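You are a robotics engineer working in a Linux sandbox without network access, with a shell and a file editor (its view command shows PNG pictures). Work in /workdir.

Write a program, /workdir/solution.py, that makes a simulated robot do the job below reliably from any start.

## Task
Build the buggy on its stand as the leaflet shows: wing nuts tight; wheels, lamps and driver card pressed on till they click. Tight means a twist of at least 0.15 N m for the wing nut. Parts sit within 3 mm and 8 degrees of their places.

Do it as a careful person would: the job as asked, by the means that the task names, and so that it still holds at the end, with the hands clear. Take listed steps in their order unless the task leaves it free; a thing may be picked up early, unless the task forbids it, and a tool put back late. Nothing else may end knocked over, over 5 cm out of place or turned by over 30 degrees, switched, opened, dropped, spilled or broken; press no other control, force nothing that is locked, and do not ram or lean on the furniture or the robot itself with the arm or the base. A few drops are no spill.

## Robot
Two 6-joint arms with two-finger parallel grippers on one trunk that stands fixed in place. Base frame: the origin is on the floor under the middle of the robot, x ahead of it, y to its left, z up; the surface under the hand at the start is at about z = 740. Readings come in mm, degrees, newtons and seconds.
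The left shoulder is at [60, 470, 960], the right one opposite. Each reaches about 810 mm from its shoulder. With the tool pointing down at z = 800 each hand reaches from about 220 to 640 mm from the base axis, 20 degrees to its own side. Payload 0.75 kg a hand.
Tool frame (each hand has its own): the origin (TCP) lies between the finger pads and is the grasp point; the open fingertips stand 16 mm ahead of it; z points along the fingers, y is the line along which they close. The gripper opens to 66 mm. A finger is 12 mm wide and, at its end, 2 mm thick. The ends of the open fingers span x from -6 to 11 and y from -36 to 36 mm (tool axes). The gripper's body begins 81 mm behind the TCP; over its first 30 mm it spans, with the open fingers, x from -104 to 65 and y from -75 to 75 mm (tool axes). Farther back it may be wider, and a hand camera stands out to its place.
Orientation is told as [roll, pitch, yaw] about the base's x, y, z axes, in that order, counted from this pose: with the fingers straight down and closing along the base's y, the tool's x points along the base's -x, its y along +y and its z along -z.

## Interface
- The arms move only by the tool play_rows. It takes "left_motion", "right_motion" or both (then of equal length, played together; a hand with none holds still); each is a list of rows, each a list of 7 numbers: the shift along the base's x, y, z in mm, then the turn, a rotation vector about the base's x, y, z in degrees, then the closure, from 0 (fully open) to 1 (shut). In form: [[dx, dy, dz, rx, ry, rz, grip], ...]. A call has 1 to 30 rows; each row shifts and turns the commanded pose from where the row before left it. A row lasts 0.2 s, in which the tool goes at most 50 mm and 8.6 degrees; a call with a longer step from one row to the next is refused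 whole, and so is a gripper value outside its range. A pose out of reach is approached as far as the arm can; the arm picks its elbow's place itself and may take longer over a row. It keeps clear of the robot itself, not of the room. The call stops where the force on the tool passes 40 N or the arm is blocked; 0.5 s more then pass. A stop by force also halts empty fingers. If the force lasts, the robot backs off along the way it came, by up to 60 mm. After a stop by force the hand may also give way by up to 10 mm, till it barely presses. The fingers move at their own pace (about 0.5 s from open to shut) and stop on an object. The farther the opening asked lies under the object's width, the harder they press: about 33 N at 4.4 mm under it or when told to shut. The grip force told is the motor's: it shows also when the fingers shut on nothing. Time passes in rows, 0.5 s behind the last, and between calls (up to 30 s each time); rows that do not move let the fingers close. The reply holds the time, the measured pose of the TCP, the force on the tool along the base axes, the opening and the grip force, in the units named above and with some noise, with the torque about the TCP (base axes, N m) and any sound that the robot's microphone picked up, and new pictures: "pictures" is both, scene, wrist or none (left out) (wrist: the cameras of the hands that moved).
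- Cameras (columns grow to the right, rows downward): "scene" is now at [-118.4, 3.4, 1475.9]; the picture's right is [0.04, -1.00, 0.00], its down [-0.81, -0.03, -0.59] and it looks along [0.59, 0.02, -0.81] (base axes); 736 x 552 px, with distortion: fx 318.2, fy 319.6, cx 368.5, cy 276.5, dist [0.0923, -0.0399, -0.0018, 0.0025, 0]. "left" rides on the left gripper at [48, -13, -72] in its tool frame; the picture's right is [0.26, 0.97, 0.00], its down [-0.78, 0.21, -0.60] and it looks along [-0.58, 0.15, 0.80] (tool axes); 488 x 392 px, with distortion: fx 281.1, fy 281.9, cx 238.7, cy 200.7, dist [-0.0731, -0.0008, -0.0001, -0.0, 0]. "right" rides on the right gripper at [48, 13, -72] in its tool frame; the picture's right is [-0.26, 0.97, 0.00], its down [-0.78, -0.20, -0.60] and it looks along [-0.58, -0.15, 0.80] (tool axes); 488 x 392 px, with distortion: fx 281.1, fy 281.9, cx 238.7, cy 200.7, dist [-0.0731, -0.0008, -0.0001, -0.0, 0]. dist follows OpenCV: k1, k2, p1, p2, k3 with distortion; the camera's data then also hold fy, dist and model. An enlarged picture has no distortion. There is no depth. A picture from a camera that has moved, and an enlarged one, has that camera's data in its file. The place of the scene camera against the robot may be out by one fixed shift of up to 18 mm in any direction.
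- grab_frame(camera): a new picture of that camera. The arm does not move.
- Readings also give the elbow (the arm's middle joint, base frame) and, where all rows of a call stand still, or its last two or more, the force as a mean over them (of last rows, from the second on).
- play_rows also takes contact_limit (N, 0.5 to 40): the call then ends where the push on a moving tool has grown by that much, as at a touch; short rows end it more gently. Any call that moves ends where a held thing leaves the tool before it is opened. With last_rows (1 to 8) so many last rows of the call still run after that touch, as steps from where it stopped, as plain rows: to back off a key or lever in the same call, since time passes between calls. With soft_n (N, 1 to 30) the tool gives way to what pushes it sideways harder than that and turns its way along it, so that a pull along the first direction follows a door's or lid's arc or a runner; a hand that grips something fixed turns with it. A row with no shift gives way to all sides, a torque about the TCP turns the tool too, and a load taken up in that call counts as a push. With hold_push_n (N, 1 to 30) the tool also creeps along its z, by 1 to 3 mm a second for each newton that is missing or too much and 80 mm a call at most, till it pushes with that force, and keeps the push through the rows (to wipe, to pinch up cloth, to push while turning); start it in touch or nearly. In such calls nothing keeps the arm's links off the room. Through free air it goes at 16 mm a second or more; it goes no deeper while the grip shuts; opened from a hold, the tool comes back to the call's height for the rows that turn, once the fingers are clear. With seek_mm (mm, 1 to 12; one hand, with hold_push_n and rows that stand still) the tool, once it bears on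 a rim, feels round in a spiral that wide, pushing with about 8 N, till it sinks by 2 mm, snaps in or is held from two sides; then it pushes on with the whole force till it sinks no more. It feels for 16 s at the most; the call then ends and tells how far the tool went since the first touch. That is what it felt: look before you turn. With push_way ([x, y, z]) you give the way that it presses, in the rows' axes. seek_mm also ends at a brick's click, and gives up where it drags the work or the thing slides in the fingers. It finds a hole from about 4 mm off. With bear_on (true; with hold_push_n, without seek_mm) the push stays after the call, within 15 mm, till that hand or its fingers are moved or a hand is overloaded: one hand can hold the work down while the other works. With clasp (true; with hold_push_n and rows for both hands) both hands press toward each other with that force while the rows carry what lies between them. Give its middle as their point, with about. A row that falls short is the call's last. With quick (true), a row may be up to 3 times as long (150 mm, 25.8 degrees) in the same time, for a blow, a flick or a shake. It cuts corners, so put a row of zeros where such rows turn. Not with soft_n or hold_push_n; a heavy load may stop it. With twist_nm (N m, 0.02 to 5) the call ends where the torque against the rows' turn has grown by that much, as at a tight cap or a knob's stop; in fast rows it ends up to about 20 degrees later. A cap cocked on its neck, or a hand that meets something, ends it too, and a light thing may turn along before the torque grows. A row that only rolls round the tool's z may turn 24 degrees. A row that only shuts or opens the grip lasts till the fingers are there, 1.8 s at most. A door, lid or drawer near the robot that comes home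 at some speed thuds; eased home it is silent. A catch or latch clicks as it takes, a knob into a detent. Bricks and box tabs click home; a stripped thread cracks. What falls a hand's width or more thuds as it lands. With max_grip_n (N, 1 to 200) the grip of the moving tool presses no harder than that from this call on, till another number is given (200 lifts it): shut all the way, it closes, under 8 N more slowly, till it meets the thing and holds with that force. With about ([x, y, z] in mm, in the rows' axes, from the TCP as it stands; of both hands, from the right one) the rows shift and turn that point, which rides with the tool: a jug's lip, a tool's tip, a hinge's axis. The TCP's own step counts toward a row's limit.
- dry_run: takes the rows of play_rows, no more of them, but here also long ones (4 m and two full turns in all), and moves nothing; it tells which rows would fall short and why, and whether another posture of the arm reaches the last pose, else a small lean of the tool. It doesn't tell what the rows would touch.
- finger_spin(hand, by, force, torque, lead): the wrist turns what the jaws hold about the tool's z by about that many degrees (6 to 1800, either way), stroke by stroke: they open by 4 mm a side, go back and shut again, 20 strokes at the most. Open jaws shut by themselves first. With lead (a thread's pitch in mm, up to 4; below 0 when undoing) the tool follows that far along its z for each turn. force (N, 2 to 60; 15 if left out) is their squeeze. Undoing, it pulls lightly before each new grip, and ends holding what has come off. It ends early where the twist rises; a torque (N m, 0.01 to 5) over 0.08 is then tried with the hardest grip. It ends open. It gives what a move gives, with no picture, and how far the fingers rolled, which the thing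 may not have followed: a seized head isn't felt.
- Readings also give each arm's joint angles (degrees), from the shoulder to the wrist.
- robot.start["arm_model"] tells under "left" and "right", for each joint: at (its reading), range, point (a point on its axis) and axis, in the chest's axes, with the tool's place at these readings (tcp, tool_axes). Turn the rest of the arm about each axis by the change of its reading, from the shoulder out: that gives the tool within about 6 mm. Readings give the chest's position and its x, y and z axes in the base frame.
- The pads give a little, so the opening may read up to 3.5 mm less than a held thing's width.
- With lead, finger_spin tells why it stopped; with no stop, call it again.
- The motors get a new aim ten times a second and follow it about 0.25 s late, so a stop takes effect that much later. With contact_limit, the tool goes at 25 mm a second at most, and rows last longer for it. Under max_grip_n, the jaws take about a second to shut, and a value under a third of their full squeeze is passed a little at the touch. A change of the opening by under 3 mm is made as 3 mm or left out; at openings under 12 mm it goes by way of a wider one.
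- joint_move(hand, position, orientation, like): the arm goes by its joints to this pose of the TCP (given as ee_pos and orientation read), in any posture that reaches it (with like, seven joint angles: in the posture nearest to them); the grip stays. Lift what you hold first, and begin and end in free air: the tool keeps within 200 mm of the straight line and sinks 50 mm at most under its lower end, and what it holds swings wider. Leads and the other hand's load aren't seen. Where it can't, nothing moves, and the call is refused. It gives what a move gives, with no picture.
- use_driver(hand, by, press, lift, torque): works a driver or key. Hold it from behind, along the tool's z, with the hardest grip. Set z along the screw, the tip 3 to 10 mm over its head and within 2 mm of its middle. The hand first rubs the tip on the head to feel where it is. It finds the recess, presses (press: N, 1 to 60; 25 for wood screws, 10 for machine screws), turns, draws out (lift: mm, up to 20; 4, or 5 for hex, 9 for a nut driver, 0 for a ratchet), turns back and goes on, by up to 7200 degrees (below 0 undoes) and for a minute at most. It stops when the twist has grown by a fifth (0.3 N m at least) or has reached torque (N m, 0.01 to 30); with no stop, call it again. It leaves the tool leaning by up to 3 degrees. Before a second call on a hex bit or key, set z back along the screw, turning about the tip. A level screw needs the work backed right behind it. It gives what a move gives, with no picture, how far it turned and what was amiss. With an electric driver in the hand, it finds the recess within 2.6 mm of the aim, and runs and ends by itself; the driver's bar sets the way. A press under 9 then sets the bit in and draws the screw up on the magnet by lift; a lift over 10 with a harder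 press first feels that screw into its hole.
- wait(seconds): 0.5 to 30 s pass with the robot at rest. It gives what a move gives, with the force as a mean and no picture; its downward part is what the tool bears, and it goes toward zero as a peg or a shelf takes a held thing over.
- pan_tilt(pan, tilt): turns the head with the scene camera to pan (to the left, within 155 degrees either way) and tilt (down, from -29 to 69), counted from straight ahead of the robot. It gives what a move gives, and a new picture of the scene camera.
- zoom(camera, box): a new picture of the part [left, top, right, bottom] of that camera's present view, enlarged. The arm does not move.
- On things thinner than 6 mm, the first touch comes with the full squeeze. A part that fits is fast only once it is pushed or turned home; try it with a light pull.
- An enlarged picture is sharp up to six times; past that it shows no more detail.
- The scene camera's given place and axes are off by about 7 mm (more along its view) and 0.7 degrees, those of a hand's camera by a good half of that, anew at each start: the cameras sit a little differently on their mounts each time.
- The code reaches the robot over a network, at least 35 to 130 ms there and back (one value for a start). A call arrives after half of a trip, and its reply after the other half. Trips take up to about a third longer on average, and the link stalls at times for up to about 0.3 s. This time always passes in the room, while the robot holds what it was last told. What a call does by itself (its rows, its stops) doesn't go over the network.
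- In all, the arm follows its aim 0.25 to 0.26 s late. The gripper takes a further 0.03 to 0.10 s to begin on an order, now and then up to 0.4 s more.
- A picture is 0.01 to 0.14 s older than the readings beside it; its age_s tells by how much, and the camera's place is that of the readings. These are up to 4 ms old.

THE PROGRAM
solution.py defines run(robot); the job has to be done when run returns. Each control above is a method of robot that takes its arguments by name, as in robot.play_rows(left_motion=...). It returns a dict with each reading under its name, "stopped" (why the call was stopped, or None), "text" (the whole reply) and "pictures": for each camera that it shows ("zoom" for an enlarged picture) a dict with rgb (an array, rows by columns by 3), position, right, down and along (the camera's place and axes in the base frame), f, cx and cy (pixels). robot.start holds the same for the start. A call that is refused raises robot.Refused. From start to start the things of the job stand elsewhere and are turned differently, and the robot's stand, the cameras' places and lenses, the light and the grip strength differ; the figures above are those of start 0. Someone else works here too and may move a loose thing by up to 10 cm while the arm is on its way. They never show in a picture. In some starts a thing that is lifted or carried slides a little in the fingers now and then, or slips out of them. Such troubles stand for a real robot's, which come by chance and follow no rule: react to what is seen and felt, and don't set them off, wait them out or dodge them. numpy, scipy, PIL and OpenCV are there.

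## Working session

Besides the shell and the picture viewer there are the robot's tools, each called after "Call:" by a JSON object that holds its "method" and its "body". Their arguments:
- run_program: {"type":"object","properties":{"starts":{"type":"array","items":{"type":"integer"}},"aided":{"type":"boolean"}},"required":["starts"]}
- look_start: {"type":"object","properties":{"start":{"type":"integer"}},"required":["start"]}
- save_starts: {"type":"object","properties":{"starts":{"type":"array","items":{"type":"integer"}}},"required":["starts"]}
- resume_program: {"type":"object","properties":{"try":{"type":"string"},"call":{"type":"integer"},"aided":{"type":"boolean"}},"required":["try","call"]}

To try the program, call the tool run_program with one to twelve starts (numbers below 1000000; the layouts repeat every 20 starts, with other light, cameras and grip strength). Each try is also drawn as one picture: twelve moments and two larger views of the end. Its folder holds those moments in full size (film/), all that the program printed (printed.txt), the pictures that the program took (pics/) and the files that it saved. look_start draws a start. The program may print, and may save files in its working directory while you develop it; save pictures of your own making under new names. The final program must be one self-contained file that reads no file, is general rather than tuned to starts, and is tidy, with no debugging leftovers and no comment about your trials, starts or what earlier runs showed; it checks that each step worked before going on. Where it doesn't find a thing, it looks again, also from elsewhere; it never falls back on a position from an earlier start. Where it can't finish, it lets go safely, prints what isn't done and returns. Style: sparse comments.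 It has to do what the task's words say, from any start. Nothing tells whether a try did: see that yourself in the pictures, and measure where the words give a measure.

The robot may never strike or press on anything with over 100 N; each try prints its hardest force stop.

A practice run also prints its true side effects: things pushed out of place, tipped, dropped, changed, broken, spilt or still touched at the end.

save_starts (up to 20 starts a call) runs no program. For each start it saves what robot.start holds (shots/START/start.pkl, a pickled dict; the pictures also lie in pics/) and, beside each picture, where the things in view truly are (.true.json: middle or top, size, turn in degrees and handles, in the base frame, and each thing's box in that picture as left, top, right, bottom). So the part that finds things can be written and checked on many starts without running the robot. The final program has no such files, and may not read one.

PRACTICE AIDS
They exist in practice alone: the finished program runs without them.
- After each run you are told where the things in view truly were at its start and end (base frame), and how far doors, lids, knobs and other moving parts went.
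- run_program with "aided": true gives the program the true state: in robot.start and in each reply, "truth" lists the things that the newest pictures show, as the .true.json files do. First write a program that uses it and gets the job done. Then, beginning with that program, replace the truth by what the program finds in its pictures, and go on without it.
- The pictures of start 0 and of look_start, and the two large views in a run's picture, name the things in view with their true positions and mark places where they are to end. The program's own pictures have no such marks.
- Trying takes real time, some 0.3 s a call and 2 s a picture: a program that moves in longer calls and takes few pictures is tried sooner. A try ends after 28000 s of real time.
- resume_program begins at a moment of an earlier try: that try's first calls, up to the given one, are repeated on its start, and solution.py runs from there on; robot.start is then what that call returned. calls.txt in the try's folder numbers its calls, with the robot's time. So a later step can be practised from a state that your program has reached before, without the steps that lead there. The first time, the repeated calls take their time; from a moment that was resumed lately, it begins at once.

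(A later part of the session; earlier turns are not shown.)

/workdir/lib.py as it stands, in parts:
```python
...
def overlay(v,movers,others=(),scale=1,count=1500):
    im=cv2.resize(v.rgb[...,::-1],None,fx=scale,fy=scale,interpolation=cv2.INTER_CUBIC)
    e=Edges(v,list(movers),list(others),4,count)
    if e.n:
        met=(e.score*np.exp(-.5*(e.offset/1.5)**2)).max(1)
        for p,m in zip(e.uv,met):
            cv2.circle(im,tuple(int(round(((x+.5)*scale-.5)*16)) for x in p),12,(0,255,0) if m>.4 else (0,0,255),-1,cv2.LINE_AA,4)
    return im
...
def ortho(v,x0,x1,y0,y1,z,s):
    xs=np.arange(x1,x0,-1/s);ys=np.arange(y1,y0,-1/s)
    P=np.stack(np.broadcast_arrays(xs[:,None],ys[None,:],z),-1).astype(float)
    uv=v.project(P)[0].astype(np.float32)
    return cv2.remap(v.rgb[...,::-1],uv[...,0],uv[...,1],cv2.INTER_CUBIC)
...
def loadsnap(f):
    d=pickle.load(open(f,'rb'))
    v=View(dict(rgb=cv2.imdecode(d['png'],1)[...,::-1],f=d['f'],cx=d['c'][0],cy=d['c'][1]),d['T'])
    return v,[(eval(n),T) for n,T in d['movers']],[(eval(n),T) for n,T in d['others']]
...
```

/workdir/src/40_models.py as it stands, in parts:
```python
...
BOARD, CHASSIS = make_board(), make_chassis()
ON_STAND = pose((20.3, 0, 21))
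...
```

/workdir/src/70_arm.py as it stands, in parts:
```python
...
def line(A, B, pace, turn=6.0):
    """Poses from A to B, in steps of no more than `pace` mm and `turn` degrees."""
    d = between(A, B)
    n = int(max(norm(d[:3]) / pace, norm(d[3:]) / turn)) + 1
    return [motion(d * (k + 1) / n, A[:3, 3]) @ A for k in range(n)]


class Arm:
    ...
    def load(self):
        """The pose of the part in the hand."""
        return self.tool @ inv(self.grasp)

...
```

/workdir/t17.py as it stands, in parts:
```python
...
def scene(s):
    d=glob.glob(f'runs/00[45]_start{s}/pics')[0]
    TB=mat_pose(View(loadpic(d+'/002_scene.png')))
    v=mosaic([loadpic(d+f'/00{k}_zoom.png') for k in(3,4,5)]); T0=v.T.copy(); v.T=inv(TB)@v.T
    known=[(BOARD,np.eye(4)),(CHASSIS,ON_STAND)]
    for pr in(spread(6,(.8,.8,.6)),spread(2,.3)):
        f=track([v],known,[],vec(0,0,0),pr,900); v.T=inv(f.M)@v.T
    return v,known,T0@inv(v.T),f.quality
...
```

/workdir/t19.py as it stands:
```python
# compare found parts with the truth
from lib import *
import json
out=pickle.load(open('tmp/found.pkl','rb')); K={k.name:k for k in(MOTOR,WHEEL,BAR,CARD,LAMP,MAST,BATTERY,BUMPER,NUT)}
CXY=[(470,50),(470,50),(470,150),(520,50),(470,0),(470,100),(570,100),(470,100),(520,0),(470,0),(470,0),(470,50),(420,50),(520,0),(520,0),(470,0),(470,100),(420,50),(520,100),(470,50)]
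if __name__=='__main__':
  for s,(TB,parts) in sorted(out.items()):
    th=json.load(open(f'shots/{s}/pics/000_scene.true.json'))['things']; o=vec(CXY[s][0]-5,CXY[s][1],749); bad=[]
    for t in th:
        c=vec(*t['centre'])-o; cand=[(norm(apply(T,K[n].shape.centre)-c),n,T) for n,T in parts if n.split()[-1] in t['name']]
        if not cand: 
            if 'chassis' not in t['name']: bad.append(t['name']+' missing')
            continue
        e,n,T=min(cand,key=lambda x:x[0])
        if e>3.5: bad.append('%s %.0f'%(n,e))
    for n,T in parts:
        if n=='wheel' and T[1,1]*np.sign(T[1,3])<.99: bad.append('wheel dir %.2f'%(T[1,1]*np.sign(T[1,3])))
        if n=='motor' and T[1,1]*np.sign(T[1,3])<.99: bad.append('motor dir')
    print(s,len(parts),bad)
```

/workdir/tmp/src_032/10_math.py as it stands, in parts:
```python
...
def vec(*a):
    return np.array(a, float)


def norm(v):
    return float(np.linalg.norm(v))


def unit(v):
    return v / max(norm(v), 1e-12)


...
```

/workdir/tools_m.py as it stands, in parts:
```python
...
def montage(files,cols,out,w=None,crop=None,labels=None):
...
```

```bash
cd /workdir && awk '$1>=154 && $1<=185' runs/033_start11/log.txt | cut -c1-200; grep -B12 -A3 "LinAlg" runs/033_start0/log.txt | head -50 | cut -c1-200
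```

```text
154 219s look left [0.0 0.0 0.6 0.0 0.0 0.0] [0.4 0.3 0.3 0.1 0.1 0.1] 0.49 261.39 0
154 219s chassis [0.8 -0.1 -0.1 0.0 0.3 -0.1] 0.57 354.90
154 219s PLACED front clamp bar [0.1 -0.0 0.3 -0.0 -0.6 -0.2] out [0.3 0.3] 0.71 224.71
154 219s CHECKPOINT DONE front clamp bar took 27 real 363
154 219s leg rear wing nut left 9.49 False lean 2.30 open 44.00 [0.0 0.0 1.0]
156 228s look left [0.9 0.7 -0.3 0.1 -0.2 0.1] [0.7 0.8 0.6 0.2 0.2 0.2] 0.82 470.42 0
156 228s part wing nut [0.2 -1.0 -0.2 2.0 -0.6 2.9] 0.84 109.22 0
156 228s leg rear wing nut left 8.90 True lean 28.31 open 44.00 [0.0 0.0 1.0]
159 236s look left [0.4 0.0 -0.5 0.1 0.1 -0.1] [0.8 0.6 0.7 0.2 0.2 0.2] 0.61 215.23 0
159 236s part wing nut [0.3 -0.3 0.4 -0.6 3.4 0.2] 0.69 112.85 0
159 236s part wing nut [-0.7 -1.3 1.7 -12.0 13.8 1.4] 0.63 111.09 0.03
159 236s leg rear wing nut left 10.99 False lean 1.62 open 44.00 [0.0 0.0 1.0]
162 248s look left [0.3 0.3 -0.1 0.1 -0.0 0.1] [0.6 0.6 0.6 0.2 0.2 0.2] 0.82 461.70 0
162 248s part wing nut [-0.3 0.2 -0.4 1.7 -2.4 0.2] 0.84 108.69 0
162 248s leg rear wing nut left 9.31 True lean 28.67 open 44.00 [0.0 0.0 1.0]
165 258s look left [0.1 -0.3 -0.2 0.0 0.0 -0.1] [0.7 0.6 0.6 0.2 0.2 0.2] 0.62 214.72 0
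165 258s part wing nut [0.3 -0.3 0.4 -1.4 2.8 -0.5] 0.68 117.32 0
165 258s part wing nut [0.3 -0.3 0.4 -1.7 3.3 -0.5] 0.68 116.26 0.03
165 258s leg rear wing nut left 10.99 False lean 1.90 open 44.00 [0.0 0.0 1.0]
168 270s look left [0.2 0.1 0.1 0.0 -0.0 0.1] [0.6 0.6 0.5 0.2 0.2 0.2] 0.82 458.33 0
168 270s part wing nut [-0.2 0.2 -0.4 1.6 -2.5 1.1] 0.84 108.58 0
168 270s TROUBLE there is no way to take the wing nut
174 278s survey [('wheel', 0.75), ('wheel', 0.74), ('wheel', 0.7), ('wheel', 0.66), ('_', 0.6), ('driver card', 0.67), ('lamp', 0.79), ('lamp', 0.62), ('flag mast', 0.76), ('_', 0.62), ('_', 0.48), ('
174 278s leg rear wing nut left 7.48 True lean 28.56 open 44.00 [0.0 0.0 1.0]
176 292s look left [-0.1 -0.2 -0.1 -0.0 0.1 -0.1] [0.6 0.6 0.6 0.2 0.2 0.2] 0.61 215.06 0
176 292s part wing nut [0.3 -0.3 0.4 -1.2 2.8 -2.0] 0.67 125.44 0
176 292s part wing nut [0.3 -0.3 0.4 -1.7 3.1 -1.8] 0.68 125.97 0.03
176 292s leg rear wing nut left 10.99 False lean 1.86 open 44.00 [0.0 0.0 1.0]
179 304s look left [0.5 0.2 0.2 0.0 -0.1 0.1] [0.6 0.6 0.5 0.2 0.2 0.2] 0.81 459.01 0
179 304s part wing nut [-0.3 0.3 -0.4 1.8 -2.1 0.5] 0.83 110.17 0
181 307s look left [0.1 0.0 -0.2 0.1 0.1 0.0] [0.4 0.4 0.4 0.1 0.1 0.1] 0.77 428.99 0
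181 307s part wing nut [0.0 0.2 -0.4 -0.5 -3.1 -0.4] 0.79 127.39 0
182 308s pinch off [-0.7 0.2 0.8 0.2 0.1 -0.0]
183 309s width 26.90 28.00
185 311s look left [0.1 0.1 0.5 -0.0 -0.0 0.1] [0.4 0.4 0.4 0.1 0.1 0.1] 0.83 427.13 0
185 311s load [-0.5 0.3 1.7 -1.2 0.5 -0.2] 0.70 123.27
596 1220s look left [1.3 -1.2 -0.1 -0.0 -0.0 -0.0] [0.6 0.6 0.5 0.2 0.2 0.2] 0.52 131.49 0
596 1220s chassis [0.6 -0.2 0.0 0.0 0.0 -1.1] 0.00 0
596 1220s nut [-18.0 1.8 19.7] turned -0.48 tilt 1.30 0.63 1
597 1223s BUG       ~~~~~~~~~^^^^^^^^^^^^^^^^^^^^^^^^^^^^^^^^^^^^^^^^^^^^^^^^^^^^^^^^^^^^^^^^^^^^^^^^^^^^^^^^^^^^^^^^^^^^^^^
  File "solution.py", line 1356, in send
    self.play.learn(before, list(inverse(self.side, np.array(piece[1:]))[0]), self.q)
    ~~~~~~~~~~~~~~~^^^^^^^^^^^^^^^^^^^^^^^^^^^^^^^^^^^^^^^^^^^^^^^^^^^^^^^^^^^^^^^^^^
  File "solution.py", line 1278, in learn
    C = np.linalg.inv(H @ self.P @ H.T + S @ S.T + np.diag(self.SCATTER[i] ** 2))
    ainv = _umath_linalg.inv(a, signature=signature)
    raise LinAlgError("Singular matrix")
numpy.linalg.LinAlgError: Singular matrix

597 1223s TROUBLE bug
602 1228s BOARD SLID [33.7 -18.3 0.3 0.0 -0.0 0.1]
```

```bash
cd /workdir && export OMP_NUM_THREADS=1 && (timeout 550 python t23.py 8 8:45 13 13:45 14 14:45 0 0:40 1 1:40 > tmp/o1.txt 2>&1 &) ; timeout 550 python t23.py 19 19:40 11 11:40 4 9 10 15 12 17 > tmp/o2.txt 2>&1; sleep 5; cat tmp/o1.txt tmp/o2.txt
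```

```text
8 [515   0] 16s rlmot:l4/38° rrmot:r4/38° rcbar:l10/36° rwnut:l10/45° fwnut:l5/60° llam:rl11/52° rlam:rl11/52° dcar:rl11/52° bat:r4/52° fmas:r3/60°
8:45 [470   0] 15s rcbar:l3/45° rwnut:l5/60° fwnut:l5/60° llam:rl11/52°[6s] rlam:rl11/52°[5s] dcar:rl11/52°
13 [515   0] 14s rlmot:l4/38° rrmot:r4/38° rcbar:l10/36° rwnut:l10/45° fwnut:l4/60° llam:r6/52° rlam:rl22/52°[11s]!(-16, -12) dcar:r7/52° bat:r4/52° fmas:r3/60°
13:45 [470   0] 7s rcbar:l3/45° rwnut:l5/60° fwnut:l4/60° llam:r7/52° rlam:r16/52°(16, 24) dcar:r7/52°
14 [515   0] 17s rlmot:l4/38° rrmot:r4/38° rcbar:l9/36° rwnut:l13/52° fwnut:lr9/60° llam:rl12/52°[7s] rlam:rl12/52° dcar:r9/45° bat:r4/45° fmas:r3/60°
14:45 [470   0] 22s rcbar:l3/45° rwnut:l9/45° fwnut:lr9/60° llam:rl11/52°[11s] rlam:rl12/52°[7s] dcar:r9/45°
0 [465  50] 9s rrmot:rl7/38° rwnut:l4/60° fwnut:l4/60° llam:rl12/52° rlam:r7/52° dcar:rl11/52° bat:r3/45° fmas:r3/53°
0:40 [425  50] 6s rrmot:r5/22° rwnut:l4/60° fwnut:l4/60° llam:r5/52° rlam:r7/52° dcar:rl11/52°
1 [465  50] 11s rrmot:r5/38° rwnut:l5/60° fwnut:lr9/60° llam:rl11/52°[6s] ? dcar:r7/52° bat:r4/45° fmas:r3/53°
1:40 [425  50] 9s rwnut:l5/60° fwnut:lr9/60° llam:rl12/52° ? dcar:r6/52°
19 [465  50] 16s rrmot:r5/38° rwnut:l7/60°(-8, 0) fwnut:l5/60° llam:rr17/52° rlam:rl11/52°[6s] dcar:r8/52° bat:r5/52° fmas:r3/53°
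19:40 [425  50] 17s rwnut:ll9/60° fwnut:l5/60° llam:rl16/52° rlam:rl12/52°[7s] dcar:rl11/52°
11 [465  50] 16s rrmot:r5/38° rwnut:l7/60° fwnut:lr9/60° bum:NONE llam:rl12/52° rlam:rl16/52° dcar:rl11/52° bat:r5/38° fmas:r3/53°
11:40 [425  50] 15s rwnut:l5/60° fwnut:lr9/60° bum:NONE llam:rl12/52° rlam:r9/45° dcar:rl11/52°
4 [465   0] 12s rrmot:r3/22° rwnut:l5/60° fwnut:l4/60° llam:r7/52° rlam:rl11/52°[6s] dcar:rr12/52°
9 [465   0] 12s rwnut:lr10/60° fwnut:l4/60° llam:rl14/52°[6s] ? dcar:r8/52°
10 [465   0] 10s rwnut:l6/60° fwnut:l4/60° llam:r6/52° rlam:rl15/52°[5s] dcar:rl11/52°
15 [465   0] 9s rwnut:l5/60° fwnut:ll10/60° llam:rl12/52° rlam:r7/52° dcar:r6/52°
12 [415  50] 10s rwnut:l5/60° fwnut:ll10/60° llam:rl17/52° rlam:r6/38° dcar:r6/52°
17 [415  50] 18s rwnut:lr10/60° fwnut:lr10/60° llam:ll13/52°[8s] rlam:rl21/45° dcar:r8/52°
```

```bash
cd /workdir && cat t17.py t19.py | head -60; ls runs | tr '\n' ' ' | cut -c1-1500; cat tools_m.py
```

```text
from lib import *
import time,sys,json
ORDER=[(MOTOR,4),(WHEEL,4),(BAR,2),(CARD,1),(LAMP,2),(MAST,1),(BATTERY,1),(BUMPER,1),(NUT,2)]
def scene(s):
    d=glob.glob(f'runs/00[45]_start{s}/pics')[0]
    TB=mat_pose(View(loadpic(d+'/002_scene.png')))
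    v=mosaic([loadpic(d+f'/00{k}_zoom.png') for k in(3,4,5)]); T0=v.T.copy(); v.T=inv(TB)@v.T
    known=[(BOARD,np.eye(4)),(CHASSIS,ON_STAND)]
    for pr in(spread(6,(.8,.8,.6)),spread(2,.3)):
        f=track([v],known,[],vec(0,0,0),pr,900); v.T=inv(f.M)@v.T
    return v,known,T0@inv(v.T),f.quality
if __name__=='__main__':
  ims=[];out=pickle.load(open('tmp/found.pkl','rb')) if os.path.exists('tmp/found.pkl') else {}
  for s in map(int,sys.argv[1:]):
    t=time.time(); v,known,TB,q=scene(s); t1=time.time(); F=Finder(v,known,vec(0,0,0),750); t2=time.time(); parts=[]
    for k,n in ORDER:
        f=F.find(k,n)
        if 0<len(f)<n: f+=F.find(k,n-len(f))
        parts+=[(k,T) for T in f]
    print(s,TB[:3,3].round(),rotvec(TB[:3,:3]).round(1),round(q,2),len(parts),'t %.1f %.1f %.1f'%(t1-t,t2-t1,time.time()-t2),' '.join('%s%d'%(n[:2] if n!='wing nut' else 'nu',100*x) for n,x in F.last))
    out=pickle.load(open('tmp/found.pkl','rb')); out[s]=(TB,[(k.name,T) for k,T in parts]); pickle.dump(out,open('tmp/found.pkl','wb'))
    uv=v.project(np.array([[x,y,z] for x,z in((-220,0),(200,60)) for y in(-450,450)]))[0]; a=np.maximum(uv.min(0),0).astype(int); b=uv.max(0).astype(int)
    ims.append(overlay(v,[(k.shape,T) for k,T in parts],known,count=900)[a[1]:b[1],a[0]:b[0]])
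    if len(sys.argv)==2: ims.append(cv2.resize(np.dstack([np.uint8(np.clip(F.usual*128,0,255))]*3),(v.w,v.h))[a[1]:b[1],a[0]:b[0]])
  montage(ims,1 if len(ims)<4 else 2,'tmp/a.png',w=1500 if len(ims)<4 else 980)
# compare found parts with the truth
from lib import *
import json
out=pickle.load(open('tmp/found.pkl','rb')); K={k.name:k for k in(MOTOR,WHEEL,BAR,CARD,LAMP,MAST,BATTERY,BUMPER,NUT)}
CXY=[(470,50),(470,50),(470,150),(520,50),(470,0),(470,100),(570,100),(470,100),(520,0),(470,0),(470,0),(470,50),(420,50),(520,0),(520,0),(470,0),(470,100),(420,50),(520,100),(470,50)]
if __name__=='__main__':
  for s,(TB,parts) in sorted(out.items()):
    th=json.load(open(f'shots/{s}/pics/000_scene.true.json'))['things']; o=vec(CXY[s][0]-5,CXY[s][1],749); bad=[]
    for t in th:
        c=vec(*t['centre'])-o; cand=[(norm(apply(T,K[n].shape.centre)-c),n,T) for n,T in parts if n.split()[-1] in t['name']]
        if not cand: 
            if 'chassis' not in t['name']: bad.append(t['name']+' missing')
            continue
        e,n,T=min(cand,key=lambda x:x[0])
        if e>3.5: bad.append('%s %.0f'%(n,e))
    for n,T in parts:
        if n=='wheel' and T[1,1]*np.sign(T[1,3])<.99: bad.append('wheel dir %.2f'%(T[1,1]*np.sign(T[1,3])))
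        if n=='motor' and T[1,1]*np.sign(T[1,3])<.99: bad.append('motor dir')
    print(s,len(parts),bad)
002_start1 003_start0 004_start0 004_start1 004_start2 004_start3 004_start4 004_start5 004_start6 004_start7 004_start8 004_start9 005_start10 005_start11 005_start12 005_start13 005_start14 005_start15 005_start16 005_start17 005_start18 005_start19 006_start0 007_start2 008_start2 009_start2 010_start2 011_start2 012_start2 013_start2 014_start0 014_start1 014_start12 014_start3 014_start6 014_start8 015_start0 016_start0 017_start0 018_start0 018_start10 018_start4 018_start9 019_start0 019_start1 019_start4 019_start9 020_start0 020_start12 020_start4 020_start6 021_start12 022_start12 023_start12 024_start12 025_start12 026_start12 027_start12 028_start12 029_start12 030_start12 031_start12 032_start12 033_start0 033_start11 033_start17 033_start9 
import cv2,sys,numpy as np
def montage(files,cols,out,w=None,crop=None,labels=None):
    ims=[]
    for i,f in enumerate(files):
        im=cv2.imread(f) if isinstance(f,str) else f.copy()
        if crop: im=im[crop[1]:crop[3],crop[0]:crop[2]].copy()
        if w: im=cv2.resize(im,(w,int(im.shape[0]*w/im.shape[1])),interpolation=cv2.INTER_AREA if w<im.shape[1] else cv2.INTER_CUBIC)
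        if labels: cv2.putText(im,str(labels[i]),(4,16),0,0.55,(0,255,255),1,cv2.LINE_AA)
        ims.append(im)
    H=max(i.shape[0] for i in ims);W=max(i.shape[1] for i in ims)
    rows=(len(ims)+cols-1)//cols
    M=np.zeros((rows*H,cols*W,3),np.uint8)
    for k,im in enumerate(ims):
        M[k//cols*H:k//cols*H+im.shape[0],k%cols*W:k%cols*W+im.shape[1]]=im
    cv2.imwrite(out,M)
```

```bash
cd /workdir && export OMP_NUM_THREADS=1 && cat > tmp/v.py <<'E'
from lib import *
from t17 import scene
ims=[]
for s in (2,3,5,6,7,8,13,14,16,18):
    v,known,TB,q=scene(s)
    im=ortho(v,-290,300,-640,640,-9,0.76)
    y=int((300+220)*.76); cv2.line(im,(0,y),(60,y),(0,0,255),1); cv2.putText(im,str(s),(4,20),0,.7,(0,255,255),2)
    ims.append(im)
montage(ims,2,'tmp/a.png')
E
PYTHONPATH=. python tmp/v.py
```

```text
Traceback (most recent call last):
  File "/workdir/tmp/v.py", line 1, in <module>
    from lib import *
  File "/workdir/lib.py", line 3, in <module>
    import dev
  File "/workdir/dev.py", line 2, in <module>
    import numpy as np,cv2
ModuleNotFoundError: No module named 'cv2'
```

View /workdir/tmp/a.png

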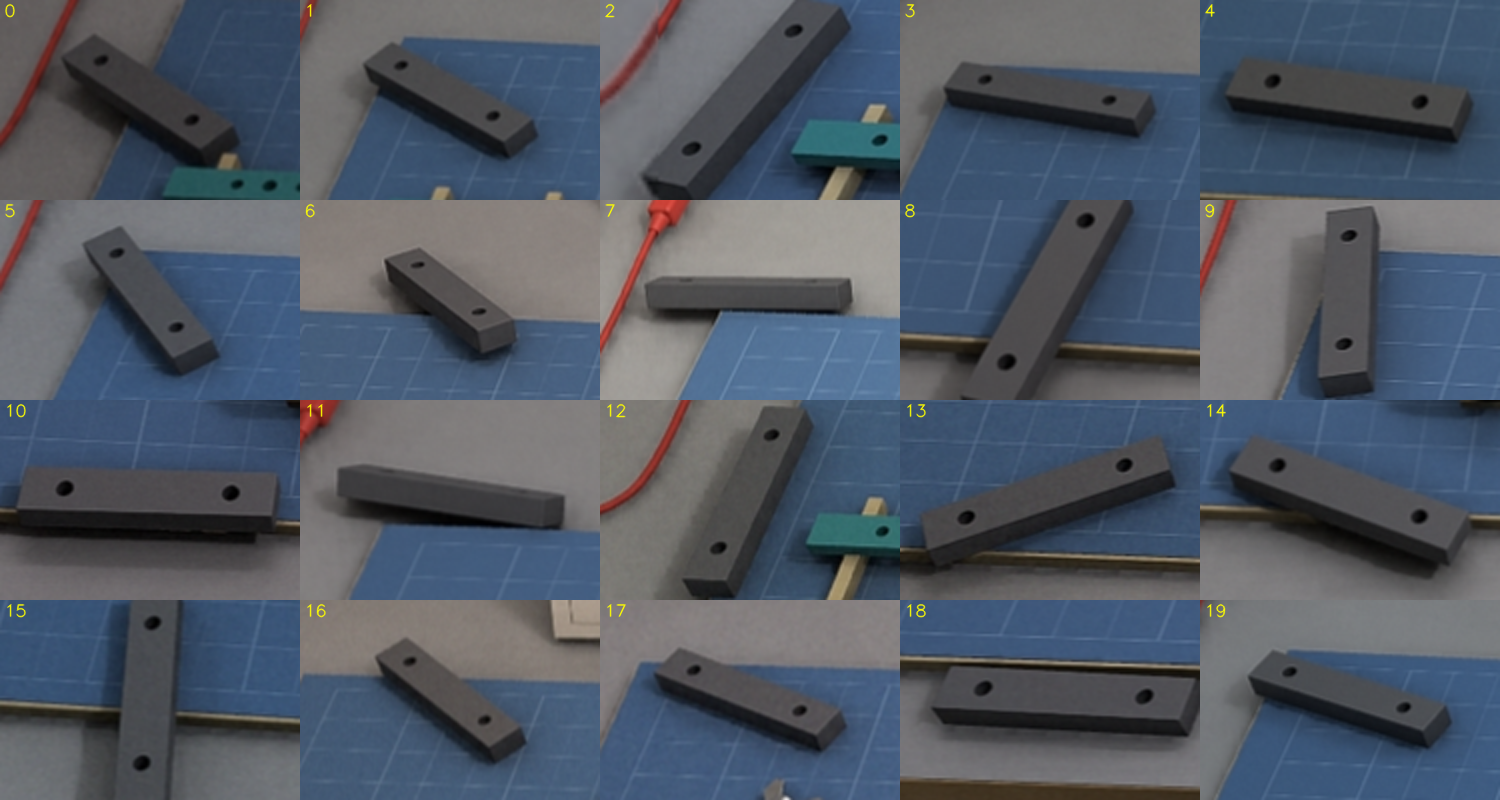

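```bash
cd /workdir && export OMP_NUM_THREADS=1 && cat > r <<'E'
#!/bin/bash
cd /workdir; OMP_NUM_THREADS=1 PYTHONPATH=/workdir:$PYTHONPATH exec python "$@"
E
chmod +x r; ./r tmp/v.py
```

```text
(no output)
```

View /workdir/tmp/a.png

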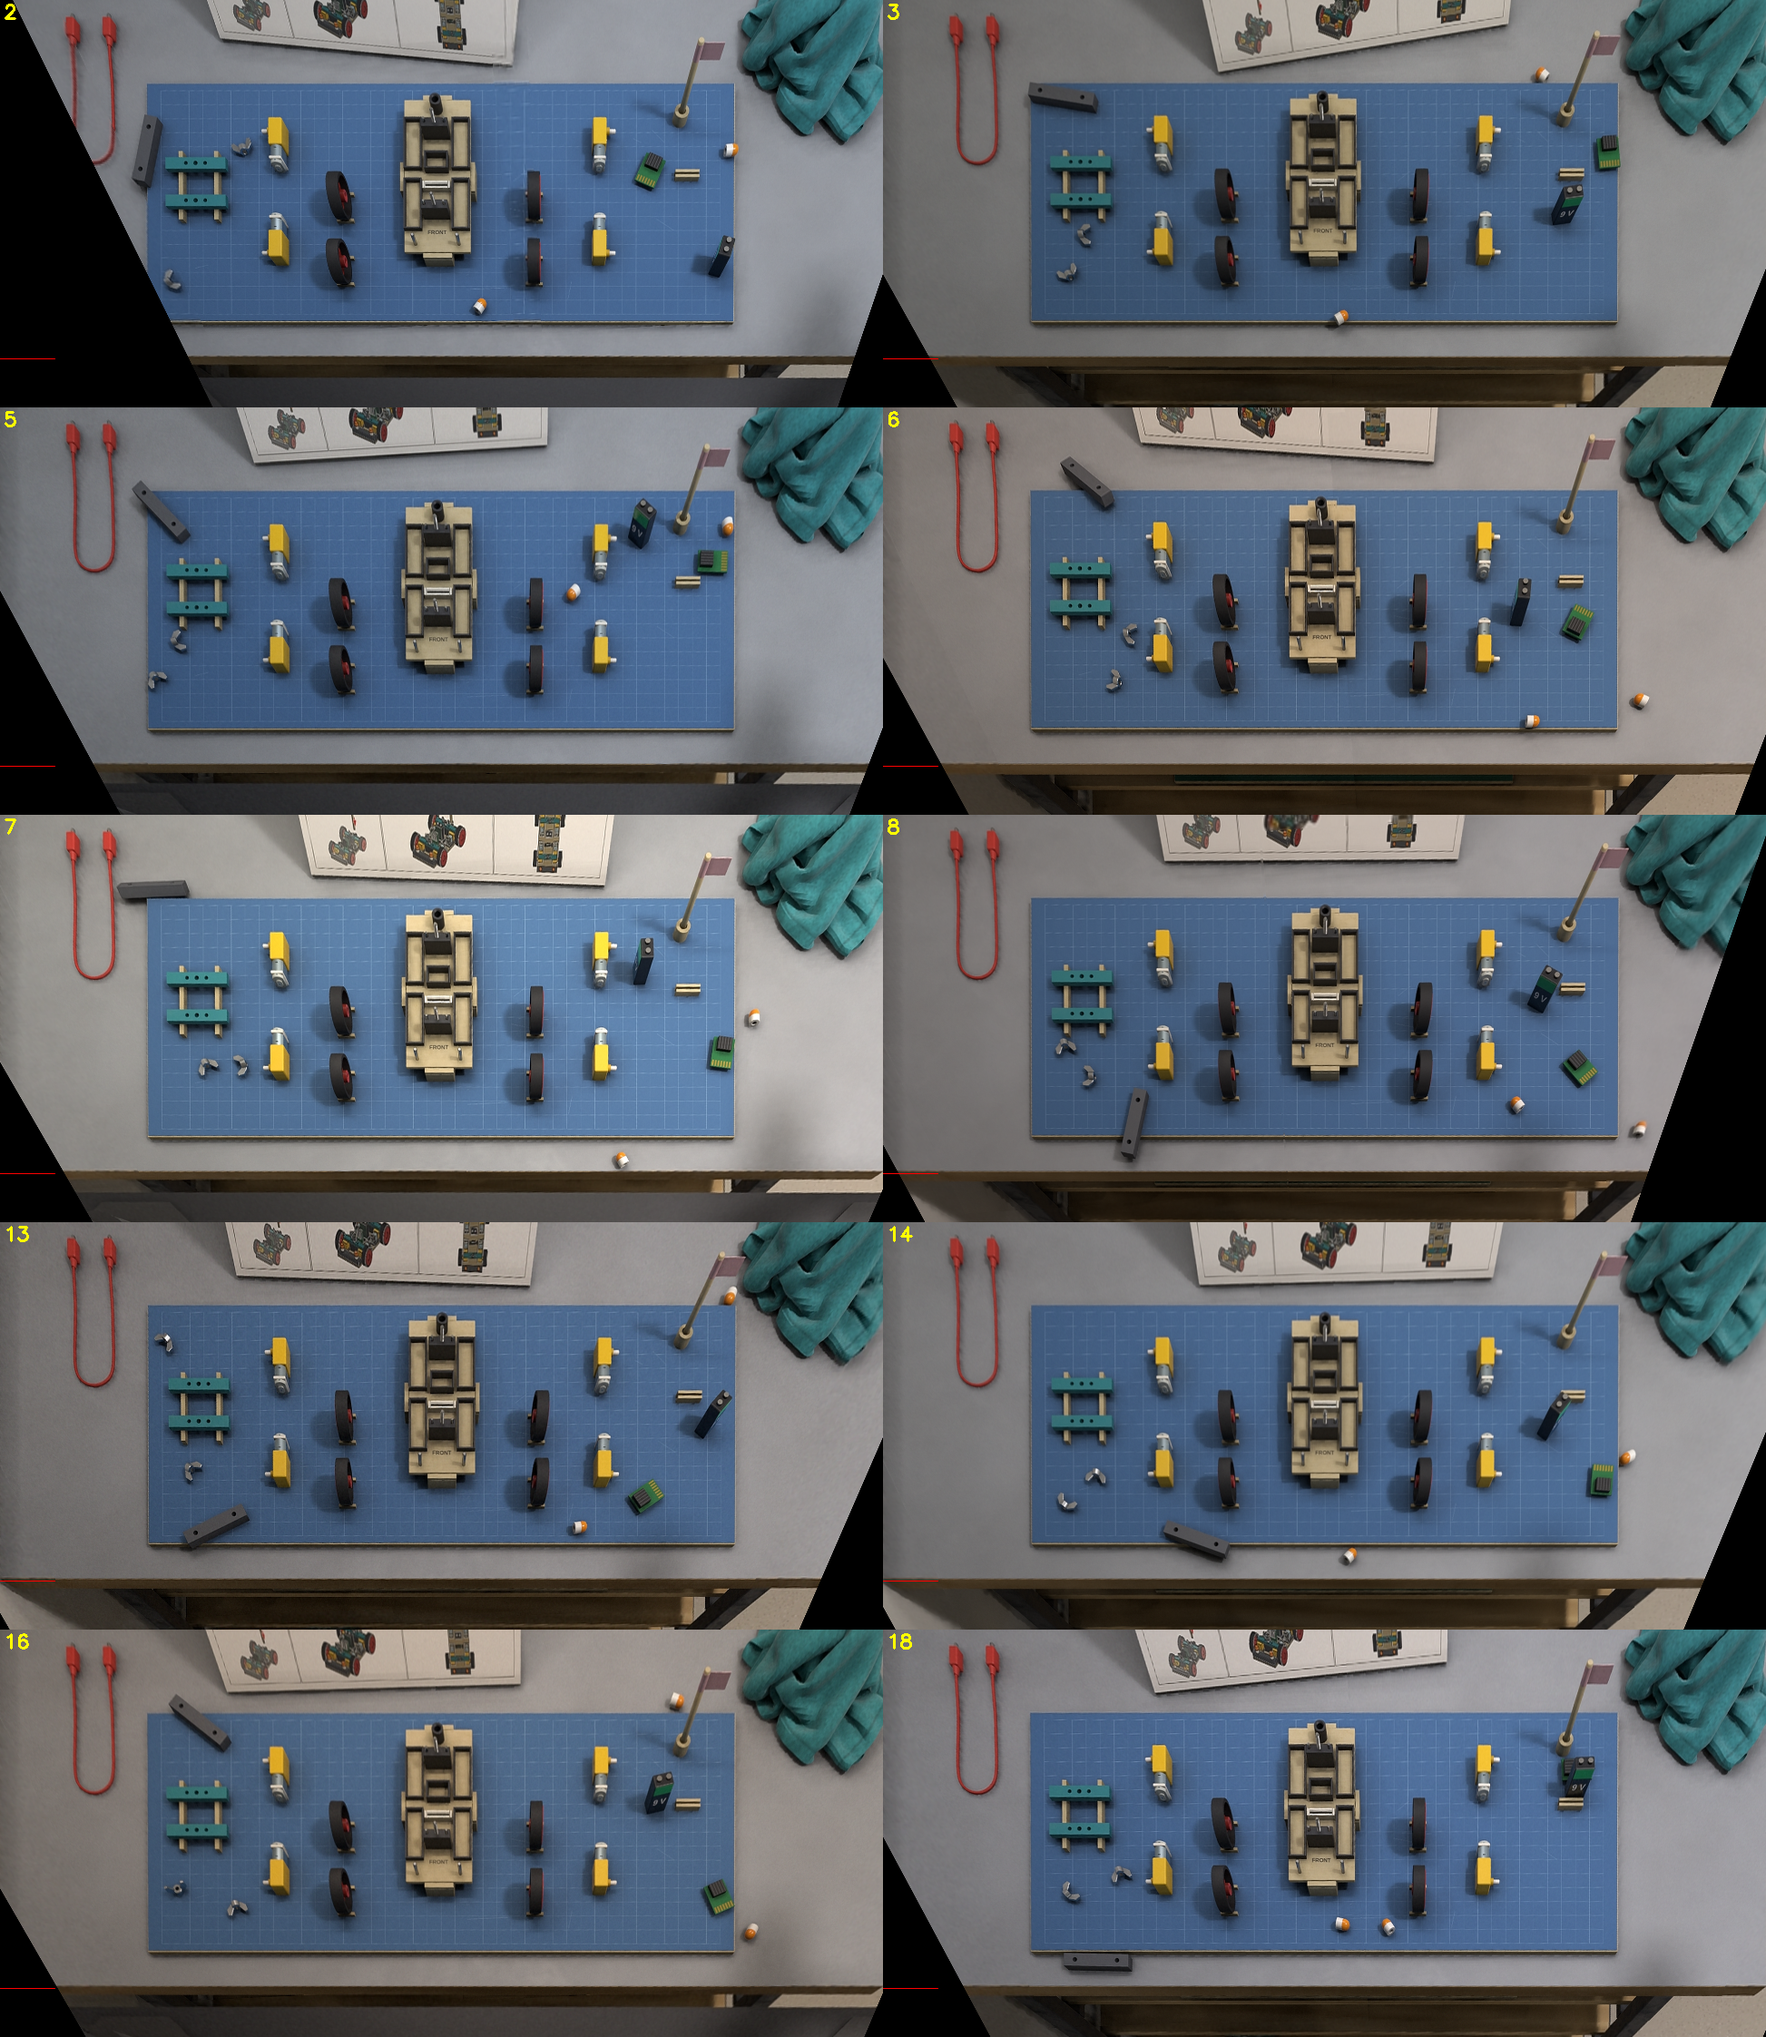

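```bash
cd /workdir && cat > tmp/v.py <<'E'
from lib import *
c=[]
for f in glob.glob('runs/03[23]_*/dbg/*.pkl'):
    d=pickle.load(open(f,'rb')); T=d['T']; p=vec(-90,0,10)
    Q=(p-T[:3,3])@T[:3,:3]
    if Q[2]<30: continue
    uv=Q[:2]*d['f']/Q[2]+d['c']
    if (abs(uv-d['c'])<d['c']-90).all():
        e=T[:3,3]-p
        c.append((norm(e)/200+2.5*unit(e)[2]+max(0,unit(e)[0]+.3)*2,f,uv,e))
c.sort(key=lambda x:x[0]); ims=[]; used=[]
for s,f,uv,e in c:
    if any(norm(e-u)<40 for u in used): continue
    used.append(e); v=loadsnap(f)[0]; u,w=uv.astype(int); print(f,e)
    im=overlay(v,[(BOARD,np.eye(4))],[(CHASSIS,ON_STAND)],3,2500)[max(0,w*3-240):w*3+240,max(0,u*3-270):u*3+270]; ims.append(im)
    if len(ims)==6: break
montage(ims,3,'tmp/a.png')
E
./r tmp/v.py
```

```text
runs/033_start11/dbg/0197_part.pkl [-114.28  -31.46   57.42]
runs/033_start11/dbg/0364_part.pkl [-52.08 -94.6   69.08]
runs/033_start17/dbg/0317_part.pkl [-59.94 105.69 104.43]
runs/033_start17/dbg/0369_held.pkl [ -48.85 -107.57  107.11]
runs/033_start11/dbg/0359_part.pkl [-53.96  28.35 108.42]
runs/033_start11/dbg/0470_part.pkl [-95.75 -18.83 129.38]
```

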